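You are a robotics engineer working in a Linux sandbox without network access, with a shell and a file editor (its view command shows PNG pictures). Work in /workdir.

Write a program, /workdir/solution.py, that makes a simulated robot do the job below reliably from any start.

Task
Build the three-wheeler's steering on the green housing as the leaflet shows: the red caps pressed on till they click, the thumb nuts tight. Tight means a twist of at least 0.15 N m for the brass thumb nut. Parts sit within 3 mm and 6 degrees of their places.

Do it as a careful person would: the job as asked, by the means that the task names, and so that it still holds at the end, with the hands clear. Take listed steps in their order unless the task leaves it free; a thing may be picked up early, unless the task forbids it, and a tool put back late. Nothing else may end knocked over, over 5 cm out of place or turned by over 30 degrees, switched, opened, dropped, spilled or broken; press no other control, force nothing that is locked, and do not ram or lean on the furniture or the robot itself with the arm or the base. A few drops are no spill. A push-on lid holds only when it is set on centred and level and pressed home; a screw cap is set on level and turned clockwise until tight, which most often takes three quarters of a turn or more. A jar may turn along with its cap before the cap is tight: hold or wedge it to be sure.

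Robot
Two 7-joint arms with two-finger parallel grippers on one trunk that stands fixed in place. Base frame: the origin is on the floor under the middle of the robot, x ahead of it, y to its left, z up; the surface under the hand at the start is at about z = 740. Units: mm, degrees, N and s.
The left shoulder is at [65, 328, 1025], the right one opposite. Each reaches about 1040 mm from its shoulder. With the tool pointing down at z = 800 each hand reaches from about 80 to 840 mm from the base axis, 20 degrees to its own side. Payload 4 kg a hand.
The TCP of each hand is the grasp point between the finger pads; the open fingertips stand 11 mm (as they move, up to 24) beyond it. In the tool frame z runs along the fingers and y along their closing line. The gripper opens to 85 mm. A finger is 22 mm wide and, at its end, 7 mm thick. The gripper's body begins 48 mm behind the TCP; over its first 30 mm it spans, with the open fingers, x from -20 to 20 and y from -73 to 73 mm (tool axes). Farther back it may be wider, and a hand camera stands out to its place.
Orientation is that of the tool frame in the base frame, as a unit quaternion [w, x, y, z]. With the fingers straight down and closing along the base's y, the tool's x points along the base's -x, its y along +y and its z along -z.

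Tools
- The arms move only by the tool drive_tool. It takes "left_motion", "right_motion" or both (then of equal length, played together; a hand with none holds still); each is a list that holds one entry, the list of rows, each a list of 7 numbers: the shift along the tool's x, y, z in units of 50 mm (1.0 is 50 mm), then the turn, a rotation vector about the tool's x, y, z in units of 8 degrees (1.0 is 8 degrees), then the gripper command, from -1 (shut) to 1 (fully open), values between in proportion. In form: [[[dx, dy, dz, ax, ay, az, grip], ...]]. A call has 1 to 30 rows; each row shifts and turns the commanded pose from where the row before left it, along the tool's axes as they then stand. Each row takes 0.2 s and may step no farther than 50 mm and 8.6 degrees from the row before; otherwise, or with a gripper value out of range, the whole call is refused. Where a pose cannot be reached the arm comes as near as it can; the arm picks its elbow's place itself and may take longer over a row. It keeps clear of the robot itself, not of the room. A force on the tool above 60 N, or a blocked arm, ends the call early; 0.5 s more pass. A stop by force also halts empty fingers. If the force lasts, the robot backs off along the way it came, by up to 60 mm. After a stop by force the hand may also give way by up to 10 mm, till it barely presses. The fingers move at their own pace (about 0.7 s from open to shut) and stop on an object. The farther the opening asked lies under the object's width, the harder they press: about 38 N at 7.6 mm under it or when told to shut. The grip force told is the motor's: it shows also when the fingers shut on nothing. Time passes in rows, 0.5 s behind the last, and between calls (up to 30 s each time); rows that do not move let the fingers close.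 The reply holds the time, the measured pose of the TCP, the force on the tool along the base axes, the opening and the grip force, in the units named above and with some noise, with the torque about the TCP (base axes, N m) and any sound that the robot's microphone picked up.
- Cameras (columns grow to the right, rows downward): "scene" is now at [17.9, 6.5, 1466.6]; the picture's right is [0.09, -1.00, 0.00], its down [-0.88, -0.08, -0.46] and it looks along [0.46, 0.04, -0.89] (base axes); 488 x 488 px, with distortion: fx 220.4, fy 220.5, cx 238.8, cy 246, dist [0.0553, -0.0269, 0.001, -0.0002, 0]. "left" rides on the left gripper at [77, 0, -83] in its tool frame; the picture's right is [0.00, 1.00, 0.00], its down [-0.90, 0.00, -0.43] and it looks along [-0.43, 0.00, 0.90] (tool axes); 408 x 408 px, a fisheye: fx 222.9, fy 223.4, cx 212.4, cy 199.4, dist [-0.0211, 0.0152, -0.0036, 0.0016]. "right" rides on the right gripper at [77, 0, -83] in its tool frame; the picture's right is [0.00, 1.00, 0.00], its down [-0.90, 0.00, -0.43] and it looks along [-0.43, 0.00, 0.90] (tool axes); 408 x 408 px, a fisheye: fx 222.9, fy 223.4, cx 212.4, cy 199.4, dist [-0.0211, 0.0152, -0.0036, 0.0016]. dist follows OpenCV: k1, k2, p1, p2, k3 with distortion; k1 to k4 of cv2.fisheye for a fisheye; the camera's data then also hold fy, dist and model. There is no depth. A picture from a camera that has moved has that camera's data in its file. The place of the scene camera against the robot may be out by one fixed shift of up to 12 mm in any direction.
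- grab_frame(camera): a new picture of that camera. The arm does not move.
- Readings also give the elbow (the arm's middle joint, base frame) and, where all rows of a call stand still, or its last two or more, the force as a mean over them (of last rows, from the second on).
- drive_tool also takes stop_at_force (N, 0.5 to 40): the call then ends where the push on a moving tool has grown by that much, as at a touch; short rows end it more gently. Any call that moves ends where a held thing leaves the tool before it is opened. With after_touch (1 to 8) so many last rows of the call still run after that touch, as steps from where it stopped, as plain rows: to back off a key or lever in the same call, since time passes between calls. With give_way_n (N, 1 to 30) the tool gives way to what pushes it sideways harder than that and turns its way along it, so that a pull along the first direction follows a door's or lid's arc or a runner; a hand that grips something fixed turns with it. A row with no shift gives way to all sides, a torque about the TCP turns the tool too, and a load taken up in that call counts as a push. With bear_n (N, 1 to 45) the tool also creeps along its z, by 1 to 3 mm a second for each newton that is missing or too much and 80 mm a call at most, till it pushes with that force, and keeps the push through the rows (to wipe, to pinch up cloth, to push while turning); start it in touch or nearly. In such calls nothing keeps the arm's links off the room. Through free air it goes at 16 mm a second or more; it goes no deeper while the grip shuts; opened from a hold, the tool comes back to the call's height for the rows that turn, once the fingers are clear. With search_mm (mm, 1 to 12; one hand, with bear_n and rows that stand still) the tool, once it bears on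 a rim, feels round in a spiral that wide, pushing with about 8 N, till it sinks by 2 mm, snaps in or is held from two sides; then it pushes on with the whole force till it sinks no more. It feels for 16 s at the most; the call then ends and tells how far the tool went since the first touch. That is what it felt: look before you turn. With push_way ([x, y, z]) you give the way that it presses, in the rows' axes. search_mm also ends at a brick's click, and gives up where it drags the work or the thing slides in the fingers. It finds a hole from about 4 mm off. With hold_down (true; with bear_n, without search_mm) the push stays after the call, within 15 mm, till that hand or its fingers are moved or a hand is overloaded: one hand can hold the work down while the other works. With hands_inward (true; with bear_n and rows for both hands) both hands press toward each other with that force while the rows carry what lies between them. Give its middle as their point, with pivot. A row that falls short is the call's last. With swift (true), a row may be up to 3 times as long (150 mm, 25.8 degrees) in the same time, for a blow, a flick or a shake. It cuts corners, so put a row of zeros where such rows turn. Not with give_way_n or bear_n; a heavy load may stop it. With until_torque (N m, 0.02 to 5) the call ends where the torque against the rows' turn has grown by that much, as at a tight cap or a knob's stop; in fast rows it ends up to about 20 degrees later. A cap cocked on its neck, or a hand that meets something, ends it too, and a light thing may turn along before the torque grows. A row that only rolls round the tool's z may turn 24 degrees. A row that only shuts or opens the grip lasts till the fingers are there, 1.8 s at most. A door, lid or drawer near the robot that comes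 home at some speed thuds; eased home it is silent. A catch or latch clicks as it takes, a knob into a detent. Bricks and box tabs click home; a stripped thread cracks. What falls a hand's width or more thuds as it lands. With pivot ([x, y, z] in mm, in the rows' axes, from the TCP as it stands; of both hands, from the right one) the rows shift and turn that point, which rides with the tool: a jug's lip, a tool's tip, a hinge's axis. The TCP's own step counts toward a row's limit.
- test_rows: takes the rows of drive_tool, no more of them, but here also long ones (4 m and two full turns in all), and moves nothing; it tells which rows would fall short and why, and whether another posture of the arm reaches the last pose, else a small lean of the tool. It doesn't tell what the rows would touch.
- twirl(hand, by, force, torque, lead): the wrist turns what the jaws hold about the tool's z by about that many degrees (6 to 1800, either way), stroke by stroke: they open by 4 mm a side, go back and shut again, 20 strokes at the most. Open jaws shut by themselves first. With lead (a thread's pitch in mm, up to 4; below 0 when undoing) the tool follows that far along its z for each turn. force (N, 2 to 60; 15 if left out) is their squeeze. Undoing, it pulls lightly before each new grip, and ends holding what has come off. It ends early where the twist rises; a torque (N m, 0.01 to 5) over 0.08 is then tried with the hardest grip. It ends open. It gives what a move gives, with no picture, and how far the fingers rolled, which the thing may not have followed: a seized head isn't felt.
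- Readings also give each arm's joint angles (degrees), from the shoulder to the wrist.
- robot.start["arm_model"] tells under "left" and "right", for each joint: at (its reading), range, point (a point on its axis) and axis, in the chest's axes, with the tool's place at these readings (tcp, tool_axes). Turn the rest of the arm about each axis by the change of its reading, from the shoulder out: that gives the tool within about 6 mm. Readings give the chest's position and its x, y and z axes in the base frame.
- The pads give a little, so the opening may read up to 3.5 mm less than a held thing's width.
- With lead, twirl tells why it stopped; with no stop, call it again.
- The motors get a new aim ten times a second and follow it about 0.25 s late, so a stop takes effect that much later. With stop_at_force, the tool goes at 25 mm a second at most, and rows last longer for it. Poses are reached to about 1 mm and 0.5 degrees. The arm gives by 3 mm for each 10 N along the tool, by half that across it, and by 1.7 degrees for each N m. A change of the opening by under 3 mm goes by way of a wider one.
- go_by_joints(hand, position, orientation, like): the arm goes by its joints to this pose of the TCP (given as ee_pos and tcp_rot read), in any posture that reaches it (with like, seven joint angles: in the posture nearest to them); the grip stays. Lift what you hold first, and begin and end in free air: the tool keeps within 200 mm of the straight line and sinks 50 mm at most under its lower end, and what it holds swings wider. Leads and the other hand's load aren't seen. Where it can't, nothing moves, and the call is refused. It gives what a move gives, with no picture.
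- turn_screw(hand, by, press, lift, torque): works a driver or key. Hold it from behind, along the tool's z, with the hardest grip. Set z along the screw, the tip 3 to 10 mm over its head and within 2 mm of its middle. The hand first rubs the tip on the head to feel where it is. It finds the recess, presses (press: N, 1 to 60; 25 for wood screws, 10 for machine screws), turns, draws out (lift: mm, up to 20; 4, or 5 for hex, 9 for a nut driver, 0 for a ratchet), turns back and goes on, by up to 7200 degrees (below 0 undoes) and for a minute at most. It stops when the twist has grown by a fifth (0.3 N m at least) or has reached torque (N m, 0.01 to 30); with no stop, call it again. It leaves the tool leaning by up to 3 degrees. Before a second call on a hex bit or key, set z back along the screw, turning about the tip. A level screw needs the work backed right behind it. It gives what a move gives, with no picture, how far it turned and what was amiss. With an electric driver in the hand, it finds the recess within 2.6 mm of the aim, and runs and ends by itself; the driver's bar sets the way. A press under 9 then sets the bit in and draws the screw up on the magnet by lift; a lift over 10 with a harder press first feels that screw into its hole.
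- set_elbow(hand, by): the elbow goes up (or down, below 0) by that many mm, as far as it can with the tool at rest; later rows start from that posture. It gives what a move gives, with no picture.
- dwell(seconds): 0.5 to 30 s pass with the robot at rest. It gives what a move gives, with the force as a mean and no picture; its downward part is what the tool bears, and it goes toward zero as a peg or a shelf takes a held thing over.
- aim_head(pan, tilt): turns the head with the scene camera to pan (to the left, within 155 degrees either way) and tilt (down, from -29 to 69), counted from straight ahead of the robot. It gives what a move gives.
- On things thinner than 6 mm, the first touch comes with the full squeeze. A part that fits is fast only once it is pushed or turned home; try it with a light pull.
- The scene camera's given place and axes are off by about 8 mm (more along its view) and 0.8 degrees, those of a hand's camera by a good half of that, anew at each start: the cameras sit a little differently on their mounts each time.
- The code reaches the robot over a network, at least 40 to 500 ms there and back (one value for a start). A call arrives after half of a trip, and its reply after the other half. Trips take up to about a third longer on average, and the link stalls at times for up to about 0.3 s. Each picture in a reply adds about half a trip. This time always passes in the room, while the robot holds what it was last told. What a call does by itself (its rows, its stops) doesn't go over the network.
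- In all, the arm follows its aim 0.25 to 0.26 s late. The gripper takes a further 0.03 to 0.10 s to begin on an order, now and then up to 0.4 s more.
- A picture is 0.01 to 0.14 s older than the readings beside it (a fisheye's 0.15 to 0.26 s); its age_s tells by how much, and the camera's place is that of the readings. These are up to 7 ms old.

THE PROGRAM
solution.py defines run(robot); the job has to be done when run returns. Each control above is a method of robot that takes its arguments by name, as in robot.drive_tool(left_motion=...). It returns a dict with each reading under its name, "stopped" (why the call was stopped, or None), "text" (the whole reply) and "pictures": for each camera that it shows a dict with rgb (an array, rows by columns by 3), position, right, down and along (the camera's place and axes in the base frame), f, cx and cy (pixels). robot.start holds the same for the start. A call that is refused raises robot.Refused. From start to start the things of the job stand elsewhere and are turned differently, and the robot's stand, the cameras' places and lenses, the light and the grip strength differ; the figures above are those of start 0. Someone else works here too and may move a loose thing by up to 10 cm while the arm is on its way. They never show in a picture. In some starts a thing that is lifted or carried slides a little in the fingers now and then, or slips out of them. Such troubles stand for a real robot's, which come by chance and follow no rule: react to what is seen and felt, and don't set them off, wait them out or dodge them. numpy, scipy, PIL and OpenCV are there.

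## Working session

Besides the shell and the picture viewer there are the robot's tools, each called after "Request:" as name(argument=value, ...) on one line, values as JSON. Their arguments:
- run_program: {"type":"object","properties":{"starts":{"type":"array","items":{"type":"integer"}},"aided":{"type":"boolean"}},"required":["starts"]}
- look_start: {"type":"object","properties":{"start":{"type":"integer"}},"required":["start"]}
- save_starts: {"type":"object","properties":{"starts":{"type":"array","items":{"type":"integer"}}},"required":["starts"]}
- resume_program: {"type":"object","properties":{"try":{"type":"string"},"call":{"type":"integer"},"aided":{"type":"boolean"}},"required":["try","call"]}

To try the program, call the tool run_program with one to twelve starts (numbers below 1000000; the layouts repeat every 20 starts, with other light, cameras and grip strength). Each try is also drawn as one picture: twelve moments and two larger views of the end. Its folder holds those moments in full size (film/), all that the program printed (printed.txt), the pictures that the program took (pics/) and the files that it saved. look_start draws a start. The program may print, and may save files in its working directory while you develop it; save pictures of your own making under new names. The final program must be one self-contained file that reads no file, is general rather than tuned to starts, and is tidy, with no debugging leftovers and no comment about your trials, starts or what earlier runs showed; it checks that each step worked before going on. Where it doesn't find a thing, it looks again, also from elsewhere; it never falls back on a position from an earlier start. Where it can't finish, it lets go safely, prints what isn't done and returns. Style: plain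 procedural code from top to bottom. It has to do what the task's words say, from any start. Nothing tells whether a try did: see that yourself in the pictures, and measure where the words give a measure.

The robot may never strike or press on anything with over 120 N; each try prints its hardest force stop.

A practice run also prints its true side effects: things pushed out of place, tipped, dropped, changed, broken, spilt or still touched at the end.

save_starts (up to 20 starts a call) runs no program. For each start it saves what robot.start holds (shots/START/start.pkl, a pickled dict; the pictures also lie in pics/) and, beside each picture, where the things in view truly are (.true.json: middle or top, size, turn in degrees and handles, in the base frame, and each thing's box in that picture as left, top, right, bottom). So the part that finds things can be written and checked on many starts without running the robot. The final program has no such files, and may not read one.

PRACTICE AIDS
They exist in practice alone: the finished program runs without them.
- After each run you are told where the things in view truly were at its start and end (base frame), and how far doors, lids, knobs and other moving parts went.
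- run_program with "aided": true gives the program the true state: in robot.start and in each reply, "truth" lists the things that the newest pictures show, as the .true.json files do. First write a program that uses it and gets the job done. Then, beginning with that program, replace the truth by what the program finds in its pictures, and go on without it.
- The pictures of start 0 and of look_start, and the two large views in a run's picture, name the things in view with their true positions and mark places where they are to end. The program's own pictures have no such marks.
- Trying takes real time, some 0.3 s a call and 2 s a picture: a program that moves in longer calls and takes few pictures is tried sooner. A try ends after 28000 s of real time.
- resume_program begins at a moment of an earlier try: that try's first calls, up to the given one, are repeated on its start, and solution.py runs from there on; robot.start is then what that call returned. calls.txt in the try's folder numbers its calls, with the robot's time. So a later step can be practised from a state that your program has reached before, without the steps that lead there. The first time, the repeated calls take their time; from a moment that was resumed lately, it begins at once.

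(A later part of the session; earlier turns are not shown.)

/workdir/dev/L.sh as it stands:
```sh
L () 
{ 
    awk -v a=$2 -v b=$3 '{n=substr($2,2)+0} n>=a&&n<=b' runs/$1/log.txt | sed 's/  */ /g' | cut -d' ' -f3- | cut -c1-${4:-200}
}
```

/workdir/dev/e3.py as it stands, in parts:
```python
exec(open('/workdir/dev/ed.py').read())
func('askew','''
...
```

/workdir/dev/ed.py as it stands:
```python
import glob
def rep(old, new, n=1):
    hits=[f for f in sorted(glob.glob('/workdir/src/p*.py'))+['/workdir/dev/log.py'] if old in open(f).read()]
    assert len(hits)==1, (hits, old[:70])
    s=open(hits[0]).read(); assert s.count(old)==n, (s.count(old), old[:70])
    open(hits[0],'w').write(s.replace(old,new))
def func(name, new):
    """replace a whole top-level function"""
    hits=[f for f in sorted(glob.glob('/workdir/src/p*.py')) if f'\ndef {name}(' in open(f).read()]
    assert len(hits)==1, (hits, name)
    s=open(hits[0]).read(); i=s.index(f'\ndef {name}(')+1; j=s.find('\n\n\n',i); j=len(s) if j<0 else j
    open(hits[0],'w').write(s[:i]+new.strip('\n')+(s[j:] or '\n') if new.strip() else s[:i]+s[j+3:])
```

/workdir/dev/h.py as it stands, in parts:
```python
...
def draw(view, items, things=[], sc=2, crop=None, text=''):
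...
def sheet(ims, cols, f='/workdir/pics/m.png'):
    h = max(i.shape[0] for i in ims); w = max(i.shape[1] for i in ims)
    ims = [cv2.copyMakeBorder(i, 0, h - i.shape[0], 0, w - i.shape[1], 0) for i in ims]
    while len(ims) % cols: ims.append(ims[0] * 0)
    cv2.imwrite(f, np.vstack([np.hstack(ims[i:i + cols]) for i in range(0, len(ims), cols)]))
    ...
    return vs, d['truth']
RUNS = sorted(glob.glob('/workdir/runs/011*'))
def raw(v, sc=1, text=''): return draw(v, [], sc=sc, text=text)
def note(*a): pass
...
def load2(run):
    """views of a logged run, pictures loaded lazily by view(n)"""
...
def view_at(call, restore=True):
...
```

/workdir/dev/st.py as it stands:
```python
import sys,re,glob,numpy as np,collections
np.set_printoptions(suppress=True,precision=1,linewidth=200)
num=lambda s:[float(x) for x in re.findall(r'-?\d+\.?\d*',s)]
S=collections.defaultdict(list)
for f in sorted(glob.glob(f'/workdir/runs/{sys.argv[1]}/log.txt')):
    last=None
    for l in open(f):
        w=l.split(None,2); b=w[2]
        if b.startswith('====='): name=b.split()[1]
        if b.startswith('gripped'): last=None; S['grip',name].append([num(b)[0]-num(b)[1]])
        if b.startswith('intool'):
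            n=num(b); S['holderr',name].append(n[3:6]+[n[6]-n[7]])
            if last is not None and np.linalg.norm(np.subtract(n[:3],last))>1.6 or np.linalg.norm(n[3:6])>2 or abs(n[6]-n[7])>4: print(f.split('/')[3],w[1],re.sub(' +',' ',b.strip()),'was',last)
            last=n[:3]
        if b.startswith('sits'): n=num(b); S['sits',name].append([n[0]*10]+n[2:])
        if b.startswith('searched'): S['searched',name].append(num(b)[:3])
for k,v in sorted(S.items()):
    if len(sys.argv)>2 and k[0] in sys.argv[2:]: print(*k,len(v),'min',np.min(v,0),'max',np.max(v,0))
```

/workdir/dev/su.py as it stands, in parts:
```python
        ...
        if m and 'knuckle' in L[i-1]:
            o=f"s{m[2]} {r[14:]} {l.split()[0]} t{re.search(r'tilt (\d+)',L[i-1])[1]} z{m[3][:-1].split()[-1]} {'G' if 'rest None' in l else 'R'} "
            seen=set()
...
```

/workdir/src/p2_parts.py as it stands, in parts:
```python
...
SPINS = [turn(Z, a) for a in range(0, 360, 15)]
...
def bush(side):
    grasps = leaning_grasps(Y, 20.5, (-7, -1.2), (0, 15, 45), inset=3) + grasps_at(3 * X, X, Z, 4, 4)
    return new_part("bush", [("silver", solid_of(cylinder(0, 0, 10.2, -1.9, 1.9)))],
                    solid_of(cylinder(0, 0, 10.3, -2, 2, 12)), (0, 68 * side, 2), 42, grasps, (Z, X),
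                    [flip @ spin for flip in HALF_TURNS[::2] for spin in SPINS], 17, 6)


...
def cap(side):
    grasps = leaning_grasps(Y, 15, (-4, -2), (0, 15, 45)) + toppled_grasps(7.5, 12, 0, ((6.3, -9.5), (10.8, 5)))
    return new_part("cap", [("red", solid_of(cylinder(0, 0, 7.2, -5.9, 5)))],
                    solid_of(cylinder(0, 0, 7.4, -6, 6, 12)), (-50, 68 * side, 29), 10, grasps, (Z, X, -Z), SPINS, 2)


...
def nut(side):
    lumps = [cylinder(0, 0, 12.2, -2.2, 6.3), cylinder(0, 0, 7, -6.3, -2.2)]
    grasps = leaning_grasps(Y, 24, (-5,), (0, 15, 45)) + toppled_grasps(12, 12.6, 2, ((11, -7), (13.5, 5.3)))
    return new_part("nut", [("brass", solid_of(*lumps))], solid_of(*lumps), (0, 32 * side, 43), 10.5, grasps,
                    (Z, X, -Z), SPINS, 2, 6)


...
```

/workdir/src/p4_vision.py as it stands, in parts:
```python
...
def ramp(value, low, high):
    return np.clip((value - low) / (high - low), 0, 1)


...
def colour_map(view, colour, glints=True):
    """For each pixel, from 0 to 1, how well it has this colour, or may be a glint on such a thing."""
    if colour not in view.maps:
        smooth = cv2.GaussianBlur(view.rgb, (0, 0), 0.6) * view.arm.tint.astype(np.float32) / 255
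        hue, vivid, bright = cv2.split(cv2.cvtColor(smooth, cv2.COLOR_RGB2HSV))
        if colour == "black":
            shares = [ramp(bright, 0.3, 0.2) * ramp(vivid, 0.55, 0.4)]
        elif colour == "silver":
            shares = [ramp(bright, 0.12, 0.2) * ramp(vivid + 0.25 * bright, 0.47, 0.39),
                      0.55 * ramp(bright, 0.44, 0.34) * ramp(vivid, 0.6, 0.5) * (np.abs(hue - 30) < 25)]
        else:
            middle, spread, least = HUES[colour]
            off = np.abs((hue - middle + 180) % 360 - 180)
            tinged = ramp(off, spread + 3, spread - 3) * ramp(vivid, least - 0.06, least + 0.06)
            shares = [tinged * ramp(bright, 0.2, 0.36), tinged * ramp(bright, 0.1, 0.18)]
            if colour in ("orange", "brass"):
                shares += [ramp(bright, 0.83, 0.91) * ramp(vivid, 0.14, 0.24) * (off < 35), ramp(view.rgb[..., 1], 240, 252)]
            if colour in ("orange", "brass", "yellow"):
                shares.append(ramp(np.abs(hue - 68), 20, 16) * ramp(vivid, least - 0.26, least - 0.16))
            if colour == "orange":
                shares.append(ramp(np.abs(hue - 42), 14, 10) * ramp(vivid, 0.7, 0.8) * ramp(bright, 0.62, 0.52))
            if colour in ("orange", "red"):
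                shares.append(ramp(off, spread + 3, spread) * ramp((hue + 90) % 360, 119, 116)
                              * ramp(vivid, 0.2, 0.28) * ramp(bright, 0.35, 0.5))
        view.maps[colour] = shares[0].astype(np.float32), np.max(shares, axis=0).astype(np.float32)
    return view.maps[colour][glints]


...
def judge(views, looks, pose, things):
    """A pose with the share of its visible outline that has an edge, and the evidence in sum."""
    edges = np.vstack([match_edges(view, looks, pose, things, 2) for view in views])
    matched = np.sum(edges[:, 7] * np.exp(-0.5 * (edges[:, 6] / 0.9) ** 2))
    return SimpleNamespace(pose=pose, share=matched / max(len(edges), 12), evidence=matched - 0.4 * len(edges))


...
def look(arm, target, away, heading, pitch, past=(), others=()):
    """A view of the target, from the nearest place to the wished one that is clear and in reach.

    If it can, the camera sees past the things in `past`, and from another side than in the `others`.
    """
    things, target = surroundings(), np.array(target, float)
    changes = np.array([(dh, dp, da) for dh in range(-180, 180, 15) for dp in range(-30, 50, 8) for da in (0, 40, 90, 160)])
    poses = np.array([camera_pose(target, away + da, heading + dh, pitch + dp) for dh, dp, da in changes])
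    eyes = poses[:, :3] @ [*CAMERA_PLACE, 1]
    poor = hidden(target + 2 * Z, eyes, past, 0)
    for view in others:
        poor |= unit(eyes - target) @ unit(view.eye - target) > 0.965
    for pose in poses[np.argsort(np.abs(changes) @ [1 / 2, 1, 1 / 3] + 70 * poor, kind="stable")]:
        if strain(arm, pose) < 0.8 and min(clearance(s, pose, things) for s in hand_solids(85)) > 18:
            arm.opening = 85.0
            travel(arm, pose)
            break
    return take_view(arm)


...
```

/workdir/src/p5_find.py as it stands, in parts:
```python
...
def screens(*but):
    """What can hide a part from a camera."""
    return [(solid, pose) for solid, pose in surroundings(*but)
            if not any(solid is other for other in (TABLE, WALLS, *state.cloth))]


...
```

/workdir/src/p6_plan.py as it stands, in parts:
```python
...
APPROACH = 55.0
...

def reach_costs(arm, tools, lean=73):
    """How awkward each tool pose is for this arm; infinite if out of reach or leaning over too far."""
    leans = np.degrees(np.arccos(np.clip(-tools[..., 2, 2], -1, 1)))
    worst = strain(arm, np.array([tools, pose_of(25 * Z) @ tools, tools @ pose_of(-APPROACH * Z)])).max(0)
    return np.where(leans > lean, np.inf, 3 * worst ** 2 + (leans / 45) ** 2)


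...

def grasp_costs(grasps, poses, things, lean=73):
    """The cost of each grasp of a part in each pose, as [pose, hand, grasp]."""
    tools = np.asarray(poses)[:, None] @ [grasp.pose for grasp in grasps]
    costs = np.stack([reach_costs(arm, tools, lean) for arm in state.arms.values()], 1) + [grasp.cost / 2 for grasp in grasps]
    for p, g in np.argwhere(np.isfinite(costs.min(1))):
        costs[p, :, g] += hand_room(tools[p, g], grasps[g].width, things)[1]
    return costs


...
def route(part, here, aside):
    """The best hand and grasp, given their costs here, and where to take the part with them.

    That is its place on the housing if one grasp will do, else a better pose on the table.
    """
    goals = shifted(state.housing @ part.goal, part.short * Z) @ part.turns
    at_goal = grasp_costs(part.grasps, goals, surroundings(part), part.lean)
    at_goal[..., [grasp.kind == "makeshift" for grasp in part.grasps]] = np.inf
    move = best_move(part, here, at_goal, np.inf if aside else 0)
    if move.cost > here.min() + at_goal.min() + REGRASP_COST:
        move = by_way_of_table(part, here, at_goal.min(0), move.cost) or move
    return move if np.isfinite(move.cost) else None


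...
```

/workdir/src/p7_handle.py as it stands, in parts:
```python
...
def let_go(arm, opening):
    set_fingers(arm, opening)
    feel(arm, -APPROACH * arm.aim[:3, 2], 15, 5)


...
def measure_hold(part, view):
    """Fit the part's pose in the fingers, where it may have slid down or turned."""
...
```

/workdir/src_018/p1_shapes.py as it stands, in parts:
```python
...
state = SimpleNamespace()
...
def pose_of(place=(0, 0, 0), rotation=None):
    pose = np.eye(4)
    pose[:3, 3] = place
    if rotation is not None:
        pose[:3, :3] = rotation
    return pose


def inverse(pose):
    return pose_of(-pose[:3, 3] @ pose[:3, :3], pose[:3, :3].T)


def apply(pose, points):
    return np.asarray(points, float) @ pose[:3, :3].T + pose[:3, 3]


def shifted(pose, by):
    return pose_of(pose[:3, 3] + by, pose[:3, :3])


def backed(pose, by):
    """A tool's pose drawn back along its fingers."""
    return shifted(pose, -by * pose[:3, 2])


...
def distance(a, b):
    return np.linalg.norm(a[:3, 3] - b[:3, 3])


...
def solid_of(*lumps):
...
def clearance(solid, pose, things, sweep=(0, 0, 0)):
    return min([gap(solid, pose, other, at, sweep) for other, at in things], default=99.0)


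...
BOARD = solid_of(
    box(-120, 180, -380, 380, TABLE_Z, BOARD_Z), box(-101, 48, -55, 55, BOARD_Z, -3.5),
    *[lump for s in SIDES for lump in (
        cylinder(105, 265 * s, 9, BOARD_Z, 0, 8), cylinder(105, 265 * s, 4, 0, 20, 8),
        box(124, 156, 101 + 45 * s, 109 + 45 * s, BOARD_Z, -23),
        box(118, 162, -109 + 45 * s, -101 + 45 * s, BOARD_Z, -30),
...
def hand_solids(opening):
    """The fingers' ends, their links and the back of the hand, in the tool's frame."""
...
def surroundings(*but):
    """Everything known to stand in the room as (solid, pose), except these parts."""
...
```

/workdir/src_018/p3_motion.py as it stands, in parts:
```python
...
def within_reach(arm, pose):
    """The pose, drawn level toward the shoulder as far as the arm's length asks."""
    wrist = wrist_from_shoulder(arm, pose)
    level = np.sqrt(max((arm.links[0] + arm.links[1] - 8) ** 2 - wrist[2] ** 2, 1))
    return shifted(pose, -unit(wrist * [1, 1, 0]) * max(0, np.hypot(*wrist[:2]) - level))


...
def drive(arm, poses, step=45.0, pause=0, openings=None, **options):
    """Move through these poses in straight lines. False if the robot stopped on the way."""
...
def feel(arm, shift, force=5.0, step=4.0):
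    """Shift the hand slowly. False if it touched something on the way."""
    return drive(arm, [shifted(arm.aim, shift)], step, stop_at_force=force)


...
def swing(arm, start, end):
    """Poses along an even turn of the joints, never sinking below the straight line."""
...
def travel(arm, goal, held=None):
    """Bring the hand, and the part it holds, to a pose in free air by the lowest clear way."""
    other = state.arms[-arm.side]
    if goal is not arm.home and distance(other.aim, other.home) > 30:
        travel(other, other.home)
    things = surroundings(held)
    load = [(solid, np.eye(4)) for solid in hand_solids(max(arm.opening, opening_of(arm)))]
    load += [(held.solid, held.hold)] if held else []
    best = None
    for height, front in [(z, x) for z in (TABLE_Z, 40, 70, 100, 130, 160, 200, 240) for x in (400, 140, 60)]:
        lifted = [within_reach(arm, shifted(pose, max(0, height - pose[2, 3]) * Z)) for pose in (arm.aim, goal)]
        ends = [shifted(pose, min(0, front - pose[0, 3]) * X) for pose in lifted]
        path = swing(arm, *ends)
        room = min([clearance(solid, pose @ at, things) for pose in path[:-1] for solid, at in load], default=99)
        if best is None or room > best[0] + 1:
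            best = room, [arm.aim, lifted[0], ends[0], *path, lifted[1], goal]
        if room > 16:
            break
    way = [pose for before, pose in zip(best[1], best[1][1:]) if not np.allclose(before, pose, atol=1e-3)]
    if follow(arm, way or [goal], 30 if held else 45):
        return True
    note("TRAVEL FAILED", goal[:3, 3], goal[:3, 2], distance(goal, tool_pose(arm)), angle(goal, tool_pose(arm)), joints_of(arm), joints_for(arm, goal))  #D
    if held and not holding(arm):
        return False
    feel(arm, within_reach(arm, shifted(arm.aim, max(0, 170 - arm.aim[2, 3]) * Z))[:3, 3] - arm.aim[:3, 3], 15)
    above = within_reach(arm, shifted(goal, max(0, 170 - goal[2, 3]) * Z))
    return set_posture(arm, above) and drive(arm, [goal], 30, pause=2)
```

View /workdir/pics/m.png

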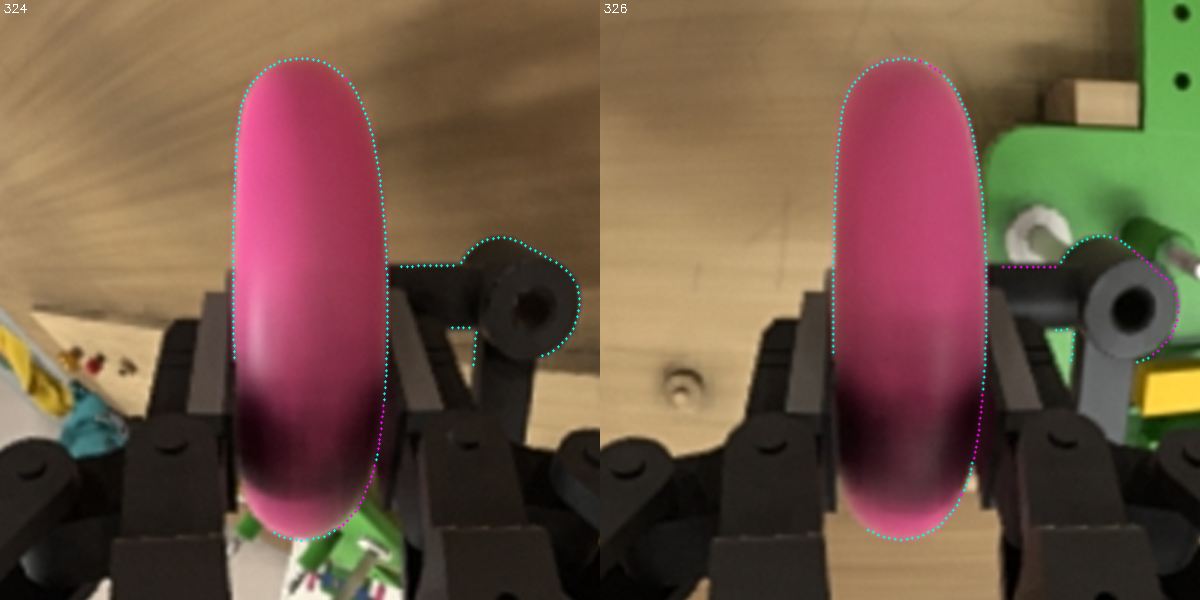

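```bash
cd /workdir && export OMP_NUM_THREADS=1 OPENBLAS_NUM_THREADS=1; sed -n '134,142p;154,161p' runs/019_start40/calls.txt | cut -c1-220; cat > dev/d14.py <<'EOF'
exec(open('/workdir/dev/h.py').read())
load2('019_start40')
ims=[]
for v in D['views']:
    if 85<=v['call']<=230:
        t=[t for t in v['truth'] if 'housing' in t['name'] or 'plate' in t['name'] or 'cap' in t['name']]
        print(v['call'],[(x['name'][-4:],np.round(x['centre'],1).tolist()[:2]) for x in t][:2],end=' | ')
for c in (99,136,155):
    v=view_at(c); ims.append(draw(v,[([("green",solid_of(*BOARD.lumps[:4]))],np.eye(4)),(state.parts[1].looks,state.parts[1].pose)],[],sc=1)); print(v.tool[:3].T.ravel())
sheet(ims,3)
EOF
python3 dev/d14.py
```

```text
134 339.5 s set_elbow
135 340.8 s drive_tool
136 341.2 s grab_frame
137 342.5 s drive_tool
138 343.4 s drive_tool
139 346.9 s drive_tool
140 347.8 s drive_tool
141 351.0 s drive_tool
142 353.3 s drive_tool
154 386.5 s drive_tool
155 386.8 s grab_frame
156 388.2 s drive_tool
157 389.2 s drive_tool
158 392.8 s drive_tool
159 393.7 s drive_tool
160 397.2 s drive_tool
161 401.0 s drive_tool
85 [('late', [776.0, 31.0]), (' cap', [566.0, 391.0])] | 88 [('late', [776.0, 31.0]), (' cap', [566.0, 391.0])] | 91 [('late', [776.0, 31.0]), (' cap', [566.0, 391.0])] | 96 [('late', [776.0, 31.0]), (' cap', [566.0, 391.0])] | 99 [('late', [794.0, 28.0]), (' cap', [603.0, 398.0])] | 106 [('late', [794.0, 28.0]), (' cap', [603.0, 398.0])] | 109 [('late', [794.0, 28.0]), (' cap', [603.0, 398.0])] | 114 [('late', [794.0, 28.0]), (' cap', [603.0, 398.0])] | 119 [('late', [799.0, 28.0]), (' cap', [611.0, 400.0])] | 125 [('late', [799.0, 28.0]), (' cap', [611.0, 400.0])] | 128 [('late', [799.0, 28.0]), (' cap', [611.0, 400.0])] | 130 [('late', [799.0, 28.0]), (' cap', [611.0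, 400.0])] | 136 [('late', [799.0, 28.0]), (' cap', [611.0, 400.0])] | 143 [('late', [799.0, 28.0]), (' cap', [611.0, 400.0])] | 146 [('late', [799.0, 28.0]), (' cap', [611.0, 400.0])] | 151 [('late', [799.0, 28.0]), (' cap', [611.0, 400.0])] | 155 [('late', [799.0, 28.0]), (' cap', [611.0, 400.0])] | 169 [('late', [773.0, 35.0]), (' cap', [559.0, 393.0])] | 172 [('late', [773.0, 35.0]), (' cap', [559.0, 393.0])] | 177 [('late', [773.0, 35.0]), (' cap', [559.0, 393.0])] | 181 [('late', [773.0, 35.0]), (' cap', [559.0, 393.0])] | 194 [('late', [773.0, 35.0]), (' cap', [559.0, 393.0])] | 206 [('late', [773.0, 35.0]), (' cap', [559.0, 393.0])] | 211 [('late', [773.0, 35.0]), (' cap', [559.0, 393.0])] | 213 [('late', [773.0, 35.0]), (' cap', [559.0, 393.0])] | 216 [('late', [773.0, 35.0]), (' cap', [559.0, 393.0])] | 226 [('late', [773.0, 35.0]), (' cap', [559.0, 393.0])] | 229 [('late', [773.0, 35.0]), (' cap', [559.0, 393.0])] | [  0.35  -0.61   0.71  -0.86  -0.5   -0.     0.36  -0.61  -0.71 185.54 280.37  20.  ]
[ -0.48   0.72  -0.5    0.75   0.63   0.19   0.46  -0.29  -0.84 208.8  258.33  29.  ]
[  0.4   -0.59   0.7   -0.83  -0.55   0.01   0.38  -0.59  -0.71 214.83 276.42  22.2 ]
```

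View /workdir/pics/m.png

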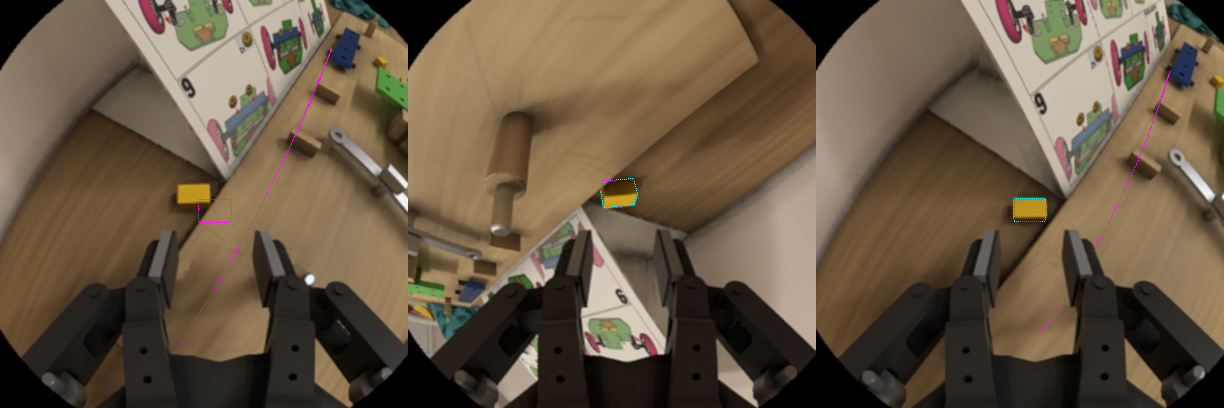

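```bash
cd /workdir && export OMP_NUM_THREADS=1 OPENBLAS_NUM_THREADS=1; cat > dev/d15.py <<'EOF'
exec(open('/workdir/dev/h.py').read())
load2('019_start40')
def follow(arm,way,step):
    way=[arm.aim]+way; th=surroundings()
    print([(a[:3,3].round().tolist(), round(min(clearance(s,a,th,b[:3,3]-a[:3,3]) for s in hand_solids(42)))) for a,b in zip(way,way[1:])]); return True
for c0,c1 in ((96,99),(114,119)):
    a=view_at(c0); b=view_at(c1,False); arm=a.arm; arm.aim=a.tool; arm.opening=42; state.arms[-1].aim=state.arms[-1].home
    t=time.time(); travel(arm,b.tool); print(time.time()-t)
EOF
python3 dev/d15.py; python3 - <<'EOF'
exec(open('dev/ed.py').read())
rep('''        path = swing(arm, *ends)
        room = min([clearance(solid, pose @ at, things) for pose in path[:-1] for solid, at in load], default=99)
        if best is None or room > best[0] + 1:
            best = room, [arm.aim, lifted[0], ends[0], *path, lifted[1], goal]
        if room > 16:
            break
''','''        path = [lifted[0], ends[0], *swing(arm, *ends), lifted[1]]
        room = min(clearance(solid, pose @ at, things, (after @ at - pose @ at)[:3, 3])
                   for pose, after in zip(path, path[1:]) for solid, at in load)
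        if best is None or room > best[0] + 1:
            best = room, [arm.aim, *path, goal]
        if room > 13:
            break
    if best[0] < 8: note("TIGHT:", best[0], arm.aim[:3, 3], goal[:3, 3])  #D
''')
rep('''def reach_costs(arm, tools, lean=73):''','''def reach_costs(arm, tools, lean=73, back=APPROACH):''')
rep('''tools @ pose_of(-APPROACH * Z)])).max(0)''','''tools @ pose_of(-back * Z)])).max(0)''')
rep('''def grasp_costs(grasps, poses, things, lean=73):''','''def grasp_costs(grasps, poses, things, **limits):''')
rep('''reach_costs(arm, tools, lean) for arm''','''reach_costs(arm, tools, **limits) for arm''')
rep('''goals, surroundings(part), part.lean)''','''goals, surroundings(part), lean=part.lean, back=25)''')
rep('''    feel(arm, -APPROACH * arm.aim[:3, 2], 15, 5)
''','''    drive(arm, [backed(arm.aim, 25), within_reach(arm, backed(arm.aim, APPROACH))], 5, stop_at_force=15)
''')
rep("(Z, X, -Z), SPINS, 2)","(Z, X, -Z), SPINS, 7)")
rep("(Z, X, -Z), SPINS, 2, 6)","(Z, X, -Z), SPINS, 7, 6)")
rep("for spin in SPINS], 17, 6)","for spin in SPINS], 20, 6)")
EOF
python3 dev/d15.py
```

```text
[([171.0, 213.0, 44.0], 16), ([60.0, 213.0, 44.0], 40), ([45.0, 230.0, 43.0], 41), ([31.0, 242.0, 43.0], 40), ([19.0, 249.0, 43.0], 44), ([10.0, 253.0, 42.0], 48), ([6.0, 254.0, 42.0], 49), ([5.0, 254.0, 42.0], 45), ([9.0, 254.0, 41.0], 39), ([17.0, 255.0, 41.0], 30), ([28.0, 259.0, 41.0], 16), ([43.0, 267.0, 40.0], 13), ([60.0, 280.0, 40.0], -4), ([186.0, 280.0, 40.0], 18)]
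0.11695051193237305
[([171.0, 209.0, 46.0], 16), ([60.0, 209.0, 46.0], 41), ([44.0, 225.0, 46.0], 46), ([30.0, 237.0, 45.0], 44), ([18.0, 244.0, 45.0], 47), ([9.0, 248.0, 44.0], 50), ([4.0, 249.0, 43.0], 49), ([4.0, 249.0, 43.0], 47), ([8.0, 250.0, 42.0], 40), ([16.0, 252.0, 42.0], 30), ([28.0, 257.0, 41.0], 17), ([43.0, 267.0, 41.0], 14), ([60.0, 282.0, 40.0], -4), ([203.0, 282.0, 40.0], 17)]
0.1212005615234375
[([171.0, 213.0, 44.0], 22), ([171.0, 213.0, 70.0], 32), ([164.0, 224.0, 70.0], 33), ([159.0, 232.0, 70.0], 28), ([157.0, 238.0, 70.0], 27), ([157.0, 243.0, 70.0], 26), ([160.0, 247.0, 70.0], 22), ([164.0, 252.0, 70.0], 16), ([171.0, 258.0, 70.0], 30), ([178.0, 268.0, 70.0], 38), ([186.0, 280.0, 70.0], 18)]
0.15479779243469238
[([171.0, 209.0, 46.0], 22), ([171.0, 209.0, 70.0], 32), ([167.0, 220.0, 70.0], 31), ([166.0, 228.0, 70.0], 28), ([166.0, 234.0, 70.0], 22), ([169.0, 239.0, 70.0], 16), ([173.0, 244.0, 70.0], 17), ([180.0, 250.0, 70.0], 20), ([187.0, 258.0, 70.0], 31), ([195.0, 268.0, 70.0], 35), ([203.0, 282.0, 70.0], 17)]
0.1647796630859375
```

```bash
cd /workdir && export OMP_NUM_THREADS=1 OPENBLAS_NUM_THREADS=1; python3 - <<'EOF'
exec(open('dev/ed.py').read())
rep("min(clearance(s, pose, things) for s in hand_solids(85)) > 18","min(clearance(s, pose, things, 100 * Z) for s in hand_solids(85)) > 18")
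EOF
cat > dev/e_hold.py <<'EOF'
exec(open('/workdir/dev/h.py').read())
name=sys.argv[2]; out=[]; ims=[]
for pat in sys.argv[1].split(','):
  for r in sorted(glob.glob('/workdir/runs/'+pat)):
    load2(os.path.basename(r))
    for m in D['marks']:
        p=state.parts[m['part']]; pv=D['views'][m['n']]
        if p.name!=name or pv['opening']>60: continue
        v=view_at(pv['call'])
        if p.pose is None or distance(p.pose, shifted(state.housing@p.goal,(p.entry+14)*Z))>6: continue
        q=p.solid.points; c0=(q.min(0)+q.max(0))/2
        ts=[t for t in v.truth if name in t['name']]
        if not ts: continue
        t=min(ts,key=lambda t:np.linalg.norm(t['c']-apply(p.pose,c0)))
        if np.linalg.norm(t['c']-apply(p.pose,c0))>25: continue
        e=p.pose; p.hold=inverse(v.tool)@p.pose; state.housing=m['housing']
        s0=judge([v],p.looks,e,screens(p)).share
        measure_hold(p,v); s1=judge([v],p.looks,p.pose,screens(p)).share
        tl=lambda q:np.degrees(np.arccos(min(q[2,2],1)))
        out.append((r[-11:].replace('start',''),v.call,s0,s1,tl(e),tl(p.pose),t['tilt'],np.linalg.norm((apply(e,c0)-t['c'])[:2]),np.linalg.norm((apply(p.pose,c0)-t['c'])[:2])))
        if abs(tl(p.pose)-t['tilt'])>1.6: print(out[-1][:2],np.array(out[-1][2:])); ims.append(draw(v,[(p.looks[1:2] if name=='knuckle' else p.looks,p.pose),(p.looks,p.pose)],screens(p),sc=3,crop=110,text=str(out[-1][:2])))
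a=np.array([o[2:] for o in out]); print(len(a),'share',a[:,0].mean().round(2),a[:,1].mean().round(2),'tilt err exp',np.sqrt(((a[:,2]-a[:,4])**2).mean()).round(2),'fit',np.sqrt(((a[:,3]-a[:,4])**2).mean()).round(2),'xy',np.median(a[:,5]).round(2),a[:,6].mean().round(2),a[:,6].max().round(2))
print('moved:',[(o[0],o[1],o[6],round(float(o[7]),1)) for o in out if o[6]>2.5 or o[7]>2.5])
if ims: sheet(ims[:8],4)
EOF
python3 dev/e_hold.py '015*,017*,019*' knuckle
```

```text
('015_13', 251) [0.73 0.76 0.27 2.69 1.   0.23 0.31]
('/015_2', 404) [0.65 0.78 0.09 2.7  1.   0.48 0.66]
('017_11', 336) [ 0.56  0.63  0.2   6.63 10.    1.22  0.3 ]
('017_20', 377) [0.61 0.75 0.3  2.74 0.   1.   0.68]
('/017_7', 442) [0.78 0.84 0.23 2.75 1.   1.25 0.97]
('019_42', 326) [0.65 0.74 0.2  5.53 1.   0.27 0.85]
('019_49', 329) [0.6  0.69 0.15 2.46 0.   0.52 0.15]
65 share 0.7 0.77 tilt err exp 1.43 fit 1.11 xy 0.54 0.55 1.19
moved: [('017_11', 336, 10, 1.2), ('017_11', 443, 3, 0.4), ('019_40', 456, 2, 3.8)]
```

View /workdir/pics/m.png

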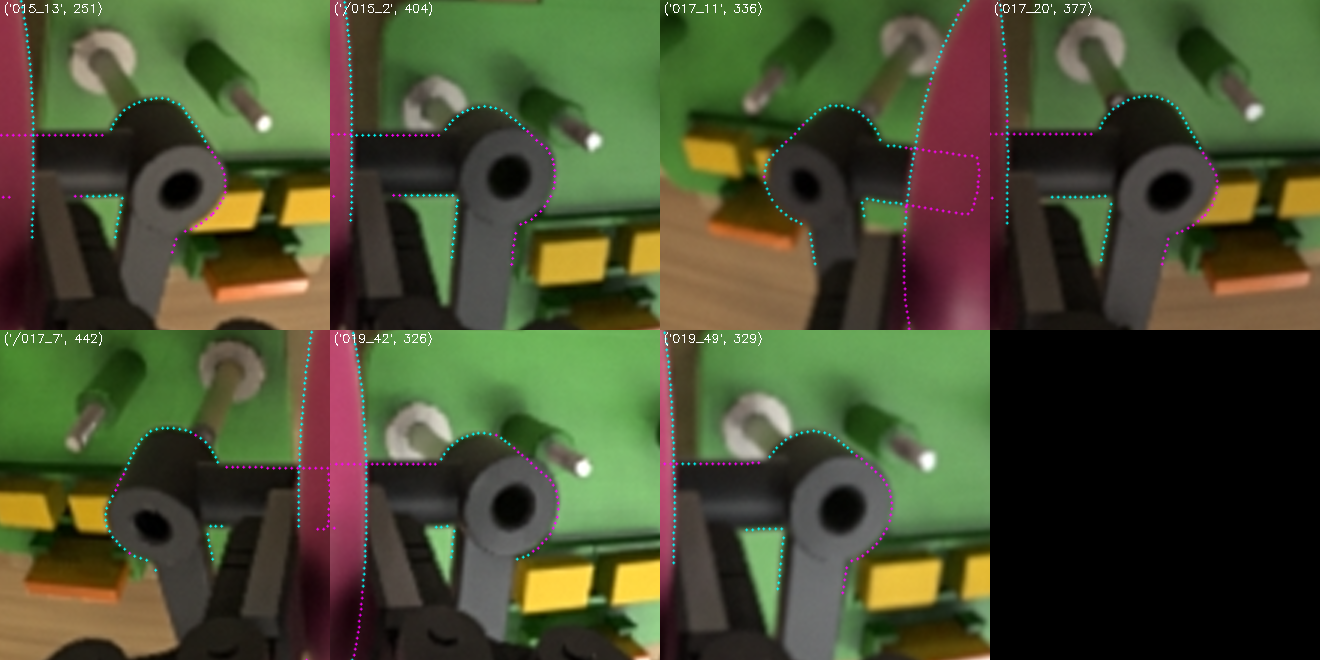

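```bash
cd /workdir && export OMP_NUM_THREADS=1 OPENBLAS_NUM_THREADS=1; (python3 dev/e_ident.py '019*' knuckle > /tmp/k0.txt 2>&1 &) ; sleep 5; python3 - <<'EOF'
exec(open('dev/ed.py').read())
rep('''            shares = [ramp(bright, 0.3, 0.2) * ramp(vivid, 0.55, 0.4)]
''','''            shares = [ramp(bright, 0.3, 0.2) * ramp(vivid + 0.15 * (np.abs(hue - 105) < 40), 0.55, 0.4),
                      ramp(bright, 0.52, 0.42) * ramp(vivid, 0.26, 0.16)]
''')
EOF
python3 dev/e_hold.py '015*,017*,019*' knuckle; python3 dev/e_ident.py '019*' knuckle | tail -8; tail -8 /tmp/k0.txt
```

```text
('017_11', 336) [ 0.55  0.64  0.2   6.79 10.    1.22  0.26]
('/017_7', 442) [0.79 0.85 0.23 2.98 1.   1.25 1.  ]
65 share 0.73 0.8 tilt err exp 1.43 fit 0.76 xy 0.54 0.56 1.21
moved: [('017_11', 336, 10, 1.2), ('017_11', 443, 3, 0.4), ('019_40', 456, 2, 3.8)]
knuckle 42 share pct [0.62 0.73 0.76] err pct [0.65 1.06 1.28] tilt [0.34 0.77 0.95]
knuckle 42 share pct [0.67 0.73 0.76] err pct [0.65 1.07 1.29] tilt [0.34 0.77 1.2 ]
```

```bash
cd /workdir && python3 dev/st.py '019*' holderr sits searched | cut -c1-250 | tail -60
```

```text
019_start40 #267 intool block [ 8.6 0.2 29.6] err [-1.2 -0.3 1.9] tilt 3 2 was None
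019_start40 #269 intool block [ 9. -0.1 29.5] err [-1.5 0. 2. ] tilt 0 5 was [8.6, 0.2, 29.6]
019_start40 #304 intool bush [-0.3 -0.4 18.4] err [-0.9 0.4 1.9] tilt 3 1 was None
019_start40 #306 intool bush [ 0.5 -0.2 18. ] err [-1.5 0.2 2.3] tilt 1 3 was [-0.3, -0.4, 18.4]
019_start40 #456 intool knuckle [-0.6 23.1 39.1] err [ 0.6 0.1 -0.4] tilt 2 2 was [-3.2, 23.8, 34.4]
019_start41 #352 intool rod [-6.6 -0. 28.8] err [-0.2 0.2 0.7] tilt 6 1 was [-6.8, -0.5, 29.8]
019_start41 #397 intool cap [ -0.9 0.9 -32.9] err [ 0.6 -0.8 53.5] tilt 0 34 was [-1.3, 0.1, 20.6]
019_start41 #404 intool cap [ -0.6 1.6 -32.2] err [ 0.3 -1.5 52.8] tilt 3 27 was [-0.9, 0.9, -32.9]
019_start41 #411 intool cap [ -0.7 1.4 -31.6] err [ 0.3 -1.3 52.1] tilt 2 27 was [-0.6, 1.6, -32.2]
019_start41 #426 intool cap [ -1.2 1.4 -31.4] err [ 0.9 -1.3 52. ] tilt 1 28 was [-0.7, 1.4, -31.6]
019_start41 #436 intool cap [ -1.3 1.4 -31. ] err [ 0.9 -1.4 51.6] tilt 1 26 was [-1.2, 1.4, -31.4]
019_start41 #604 intool plate [ 0. 0.6 22.9] err [-1.8 -0.4 1.9] tilt 1 0 was None
019_start42 #144 intool block [ 1.4 0.2 26.6] err [-1.7 -0.1 2.4] tilt 1 1 was None
019_start42 #326 intool knuckle [-3.4 23. 35.3] err [-0.8 0.5 0.5] tilt 6 1 was [-4.0, 24.0, 35.6]
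019_start45 #373 intool knuckle [15.3 -1.7 44.7] err [-0.3 -0.5 2.1] tilt 90 90 was None
019_start49 #524 intool plate [ 0. 0.2 18.4] err [0.4 0.4 1.9] tilt 15 0 was None
019_start49 #526 intool plate [-0.3 0.3 18.9] err [1.1 0.3 1.9] tilt 2 15 was [0.0, 0.2, 18.4]
019_start50 #103 intool reflector [ 0.5 0.1 21.5] err [-0.9 -0. 1.8] tilt 0 0 was None
019_start51 #178 intool block [10.9 0.1 25.6] err [ 0.4 0.3 -1.4] tilt 0 2 was [10.4, -0.5, 24.2]
019_start51 #344 intool knuckle [ -3.5 -23.8 31.1] err [-0.2 0.7 2.3] tilt 2 0 was None
019_start52 #208 intool bush [ 0.7 0.6 15.8] err [-1. -0. 1.8] tilt 1 1 was [0.3, -0.2, 16.2]
019_start56 #121 intool reflector [ 0.7 0.5 22.9] err [-0.4 -0.3 0.5] tilt 0 180 was None
019_start56 #123 intool reflector [ 0.1 -0.2 22.9] err [0.3 0.6 0.6] tilt 0 180 was [0.7, 0.5, 22.9]
019_start56 #158 intool block [-0.2 0.2 23.3] err [ 0.8 -0.1 0.6] tilt 0 90 was None
019_start56 #160 intool block [-0.3 -0.3 23.6] err [0.8 0.3 0.2] tilt 0 90 was [-0.2, 0.2, 23.3]
019_start56 #444 intool cap [-1.3 -0.3 18.8] err [1.3 0.3 1.6] tilt 1 0 was None
holderr block 51 min [ -1.7  -0.8  -1.4 -90. ] max [1.1 1.1 2.4 1. ]
holderr bush 48 min [-1.5 -0.3 -0.9 -2. ] max [1.  1.1 2.3 2. ]
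holderr cap 52 min [ -1.1  -1.5  -0.6 -34. ] max [ 1.3  1.1 53.5  1. ]
holderr knuckle 70 min [-1.  -0.8 -0.4 -1. ] max [0.9 1.1 2.3 5. ]
holderr nut 45 min [-0.9 -0.3 -0.9 -2. ] max [0.7 1.2 1.5 1. ]
holderr plate 24 min [ -1.8  -0.4  -1.1 -13. ] max [ 1.1  1.1  1.9 15. ]
holderr reflector 29 min [  -0.9   -0.7   -1.4 -180. ] max [1.1 0.8 1.8 2. ]
holderr rod 25 min [-0.9 -0.8 -0.2 -3. ] max [0.4 1.3 1.6 5. ]
searched block 4 min [-1.4 -1.9 -2.8] max [0.6 0.8 0.5]
searched bush 10 min [-1.5 -0.8  5. ] max [0.8 0.9 7.9]
searched cap 5 min [-1.7 -5.2 -8.3] max [13.3  0.1  4.5]
searched knuckle 10 min [-4.5 -3.5 -1.6] max [3.7 2.6 0.8]
searched nut 3 min [-1.3 -1.1  5.3] max [-1.   0.5  5.9]
searched plate 2 min [ 0.2 -0.8  0.8] max [0.2 0.9 2.8]
searched reflector 2 min [-0.8 -1.2 -0.2] max [-0.1  0.5  0.2]
sits block 24 min [ 6.3 -1.  -0.6  0.2 -1.2 -1.6 -0.7] max [9.5 0.6 1.5 1.7 1.9 3.1 1.1]
sits bush 24 min [ 7.9 -0.8 -0.5  1.1 -2.  -0.9 -1.7] max [ 9.2 -0.1  0.3  2.1  3.2  1.7  1.2]
sits cap 22 min [ 7.5 -0.7 -1.7 -1.3 -1.3 -1.9 -1.1] max [9.  0.1 1.7 0.2 2.6 0.4 1.8]
sits knuckle 24 min [ 5.6 -0.8 -0.7 -0.9 -2.1 -0.9 -1.1] max [ 7.1 -0.1  1.1  0.3  2.3  1.4  3.7]
sits nut 21 min [ 7.5 -0.7 -0.1  0.2 -2.1 -1.5 -2.5] max [ 8.7 -0.2  0.3  1.   1.   1.9  2.9]
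sits plate 12 min [ 7.9 -1.2 -0.5  0.3 -0.2 -1.4 -0.2] max [9.  0.2 0.7 1.7 0.1 5.3 0.2]
sits reflector 12 min [ 7.1 -0.4 -0.8 -0.4 -0.7 -0.5 -0.6] max [9.2 0.8 0.7 0.9 1.1 1.1 0.5]
sits rod 12 min [ 7.5 -0.4 -0.4 -0.4 -0.3 -2.4 -0.3] max [ 8.3  0.7  1.5  1.4  0.  -0.3  0.1]
```

```bash
cd /workdir && source dev/L.sh; L 019_start41 380 454 150 | grep -v 'pin\|housing\|elbow' | head -24; echo; L 019_start49 518 540 190; echo; for d in runs/019*; do awk '/=====/{k=($4=="knuckle")} k&&/MOVE|lowered|searched/' $d/log.txt | grep -v 'rest (' | sed 's/  */ /g; s/cost.*tool//; s/rest None//' | cut -d' ' -f3- | tr '\n' ' ' | sed 's/MOVE/\n/g'; done
```

```text
#383 recheck 0.95 18.81 [-0.2 -0.1 0. ]
#393 gripped 14.90 15 [-1. -2.5 1.4]
#395 hold 0.87 13.19 [ 0.3 0.1 0.1 -0. -0.4 0. ] slid 0.94 15.02 [-0.1 0.1 0.9 -0. -3.3 0. ]
#395 intool cap [-1.3 0.1 20.6] err [ 1. -0. -0.1] tilt 0 0
#397 hold 0.00 -4.00 [0. 0. 0. 0. 0. 0.] slid 0.00 -3.60 [-0. 0. 3. 0. 0. 0.]
#397 intool cap [ -0.9 0.9 -32.9] err [ 0.6 -0.8 53.5] tilt 0 34
#400 lowered [ 0. 1.3 4.8 -0.2 0.1 -0.2] [-1.4, 0.1, 0.4] True
#402 searched [13.3 -3.7 -8.3 -0.2 -3.5 -1.8]
#404 hold 0.00 -2.80 [0. 0. 0. 0. 0. 0.] slid 0.00 -2.80 [0. 0. 0. 0. 0. 0.]
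#404 intool cap [ -0.6 1.6 -32.2] err [ 0.3 -1.5 52.8] tilt 3 27
#407 lowered [-0.1 -1.2 5.1 -0.1 0.3 0.2] [0.3, 0.9, 1.2] True
#409 searched [12.8 -5.2 -4.4 -0.9 -2.1 -2.2]
#411 hold 0.00 -2.80 [0. 0. 0. 0. 0. 0.] slid 0.00 -2.80 [0. 0. 0. 0. 0. 0.]
#411 intool cap [ -0.7 1.4 -31.6] err [ 0.3 -1.3 52.1] tilt 2 27
#417 lowered [ 0.3 -0.2 5.1 0. 0.2 -0.1] [0.1, -0.2, 1.0] True
#419 searched [-0.6 0.1 4.2 -0.2 0.1 -1.4]
#421 caught True
#426 hold 0.00 -2.40 [0. 0. 0. 0. 0. 0.] slid 0.00 -0.80 [-0.1 -0. 7. 0. 0. 0. ]
#426 intool cap [ -1.2 1.4 -31.4] err [ 0.9 -1.3 52. ] tilt 1 28
#432 lowered [ 0.5 -0.7 5. -0.1 -0.2 -0.1] [0.1, 0.4, 0.9] True
#434 searched [ 5. -0.6 -0.7 -0.5 -1. -3.6]
#436 hold 0.00 -1.20 [0. 0. 0. 0. 0. 0.] slid 0.00 -1.20 [0. 0. 0. 0. 0. 0.]
#436 intool cap [ -1.3 1.4 -31. ] err [ 0.9 -1.4 51.6] tilt 1 26
#442 lowered [-0.5 -1. 5.1 0.3 -0. 0. ] [0.5, -0.5, 1.2] True

#522 gripped 32.90 32 [-0.4 0.3 0.6]
#524 hold 0.87 147.96 [ 0.3 0.6 4.8 -0.3 0.2 0.1] slid 0.90 155.80 [0.4 0.6 5.6 1.1 0.4 0.1]
#524 intool plate [ 0. 0.2 18.4] err [0.4 0.4 1.9] tilt 15 0
#524 REPLAN False (0.00 True)
#526 housing 0.76 80.26 [ 0.5 1.1 0. 0. 0. -0.8]
#526 hold 0.80 126.36 [ 0.4 -0.1 0.5 0.1 -1.2 0.3] slid 0.81 127.84 [ 0.4 -0. 0.9 0.3 -1.4 0.3]
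#526 intool plate [-0.3 0.3 18.9] err [1.1 0.3 1.9] tilt 2 15
#532 lowered [ 0.2 -0. 9.9 0.2 0.1 0.1] [-0.2, 0.1, 0.4] True
#534 searched [ 0.2 0.9 2.8 -1. -1. -0.4]
#536 caught True

#445 
 left 24 deep  [-0.6 -0.4 -0.7]  #461 lowered [ 1.3 0. 0.6 -0.3 0.1 -0.4] [-0.1, -0.1, -0.3] True #503 
 right 24 deep  [-0.5 0.8 -0.4]  #525 lowered [ 1.3 0. -0.5 0.1 0.1 0. ] [-0.3, -1.1, 0.5] True #236 
 left 24 deep  [-0.4 0.1 -0.9]  #256 lowered [-1.2 0.5 -0.3 -0.2 0. -0.1] [0.8, -0.1, 0.3] False #294 
 right 24 deep  [ 0.6 0.1 -0.8]  #317 lowered [ 0.2 0.1 -0.6 0.4 -0.1 0. ] [-0.6, -0.2, 1.2] False #316 
 left 24 deep  [ 0. -0.7 -0.7]  #332 lowered [ 0.4 -0.3 29.4 -0.3 -0.1 -0.1] [-0.3, -0.9, -2.0] True #334 searched [ 3.7 2.6 0.8 -0.2 -3.6 1.5] #360 
 right 24 deep  [ 0.6 -0.1 -0.8]  #379 lowered [ 0.5 -0.1 36.6 0.2 -0.2 -0.2] [0.5, -0.1, -2.0] True #380 searched [-4.5 -3.5 -0.3 0.5 -0.1 4. ] #388 lowered [ 0.7 0.1 37.8 0. -0.2 0.1] [0.5, 0.0, -2.2] True #389 searched [ 0.4 -1. 0.5 0.3 -0.2 1.5] #323 
 left 24 deep  [-0.4 0.5 -0.7]  #344 lowered [-1.2 0.1 -1.1 -0.2 -0.3 -0.1] [-0.1, -0.6, 0.1] True #369 
 right 24 deep  [-0.4 0.4 -0.8]  #385 lowered [-0.7 0.6 -0.3 0.1 0. 0.2] [0.2, -0.2, -0.3] False #246 
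 left 24 deep  [-0.4 -0.5 -0.8]  #266 lowered [ 0.7 0. -0.5 -0.1 0. -0.2] [0.3, 0.4, -0.4] False #424 
 left 24 deep  [-0.4 0.6 -0.7]  #446 lowered [ 0.3 -0.4 -0.7 0.3 -0.1 -0.1] [0.3, 1.1, 1.2] True #314 
 left 24 deep  [-0.7 0. -0.7]  #335 lowered [ 0.5 0.2 21.4 -0. -0. -0.1] [-0.1, -0.8, -1.7] True #337 searched [ 0.8 0.5 -0.1 -0.9 -1.4 0.8] #352 
 right 24 deep  [-0.5 -0.4 -0.8]  #373 lowered [-0.4 0.2 -1. 0.4 -0.2 -0.2] [2.4, -1.5, 1.4] False #296 
 left 24 deep  [-0.4 0. -0.9]  #316 lowered [ 0.5 0.1 35.6 -0. 0.1 -0.2] [0.4, 0.0, -1.3] True #317 searched [ 0.4 0.7 -1.3 -1. -1.2 -0.2] #389 
 right 24 deep  [-0.6 0.3 -0.7]  #407 lowered [-0.9 0.1 14.3 0. 0.1 -0. ] [2.3, 0.0, -2.4] True #409 searched [ 0.4 -0.4 -1.4 0.4 0.8 0.6] #283 
 left 24 deep  [ 0.1 0.6 -0.8]  #305 lowered [ 0.1 0.1 23.8 -0.2 -0.1 0.2] [-1.1, 0.0, -1.7] True #307 searched [ 0.9 1.1 -1.6 0.3 -3.1 3.9] #331 
 right 24 deep  [ 0.6 0.1 -0.8]  #352 lowered [ 1.3 -0.2 -0.4 -0.1 -0.1 0.2] [-0.6, -3.0, 0.8] True #234 
 right 24 deep  [-0.1 0.6 -0.8]  #253 lowered [ 0.4 -0.5 21.1 -0.2 -0.5 -0.1] [0.0, 0.3, -2.1] True #255 searched [ 0.3 -0.1 -0.8 0.1 -1.9 0.9] #328 
 right 24 deep  [-0. 0.9 -0.4]  #346 lowered [ 2.2 0.5 -0.3 0.1 -0.3 -0.1] [0.3, -0.8, 0.5] True #258 
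 left 24 deep  [-0. 0. -1.]  #277 lowered [-0.6 -0.7 16.3 -0.2 -0.5 -0.3] [0.8, 0.8, -3.9] True #279 searched [-0. -1. -0.6 -1.7 -0.9 0.7] #318 
 right 24 deep  [-0.6 0.6 -0.6]  #338 lowered [ 1.2 0.7 -0.4 0.3 0.2 -0.2] [-0.4, -0.2, 0.6] False #310 
 left 24 deep  [ 0.4 0.4 -0.8]  #328 lowered [-0.2 -0.5 -1.4 -0.1 0.3 -0.2] [-2.4, 0.9, 0.0] True #352 
 right 24 deep  [-0. -0.6 -0.8]  #367 lowered [ 0.1 -0.7 -0.5 0.1 -0.2 -0.1] [-1.0, -0.1, -0.6] False #332 
 left 24 deep  [-0.6 -0.3 -0.7]  #350 lowered [ 0.4 0. 25.4 0.1 -0.4 -0.1] [-0.2, -0.2, 0.2] True #352 searched [ 1.7 1.5 -1. -0.6 -2.3 1. ] #403 
 right 24 deep  [-0.5 0.3 -0.8]  #422 lowered [-0.5 -1.2 0.1 -0. 0. 0.2] [-0.5, -1.0, 2.5] False 
```

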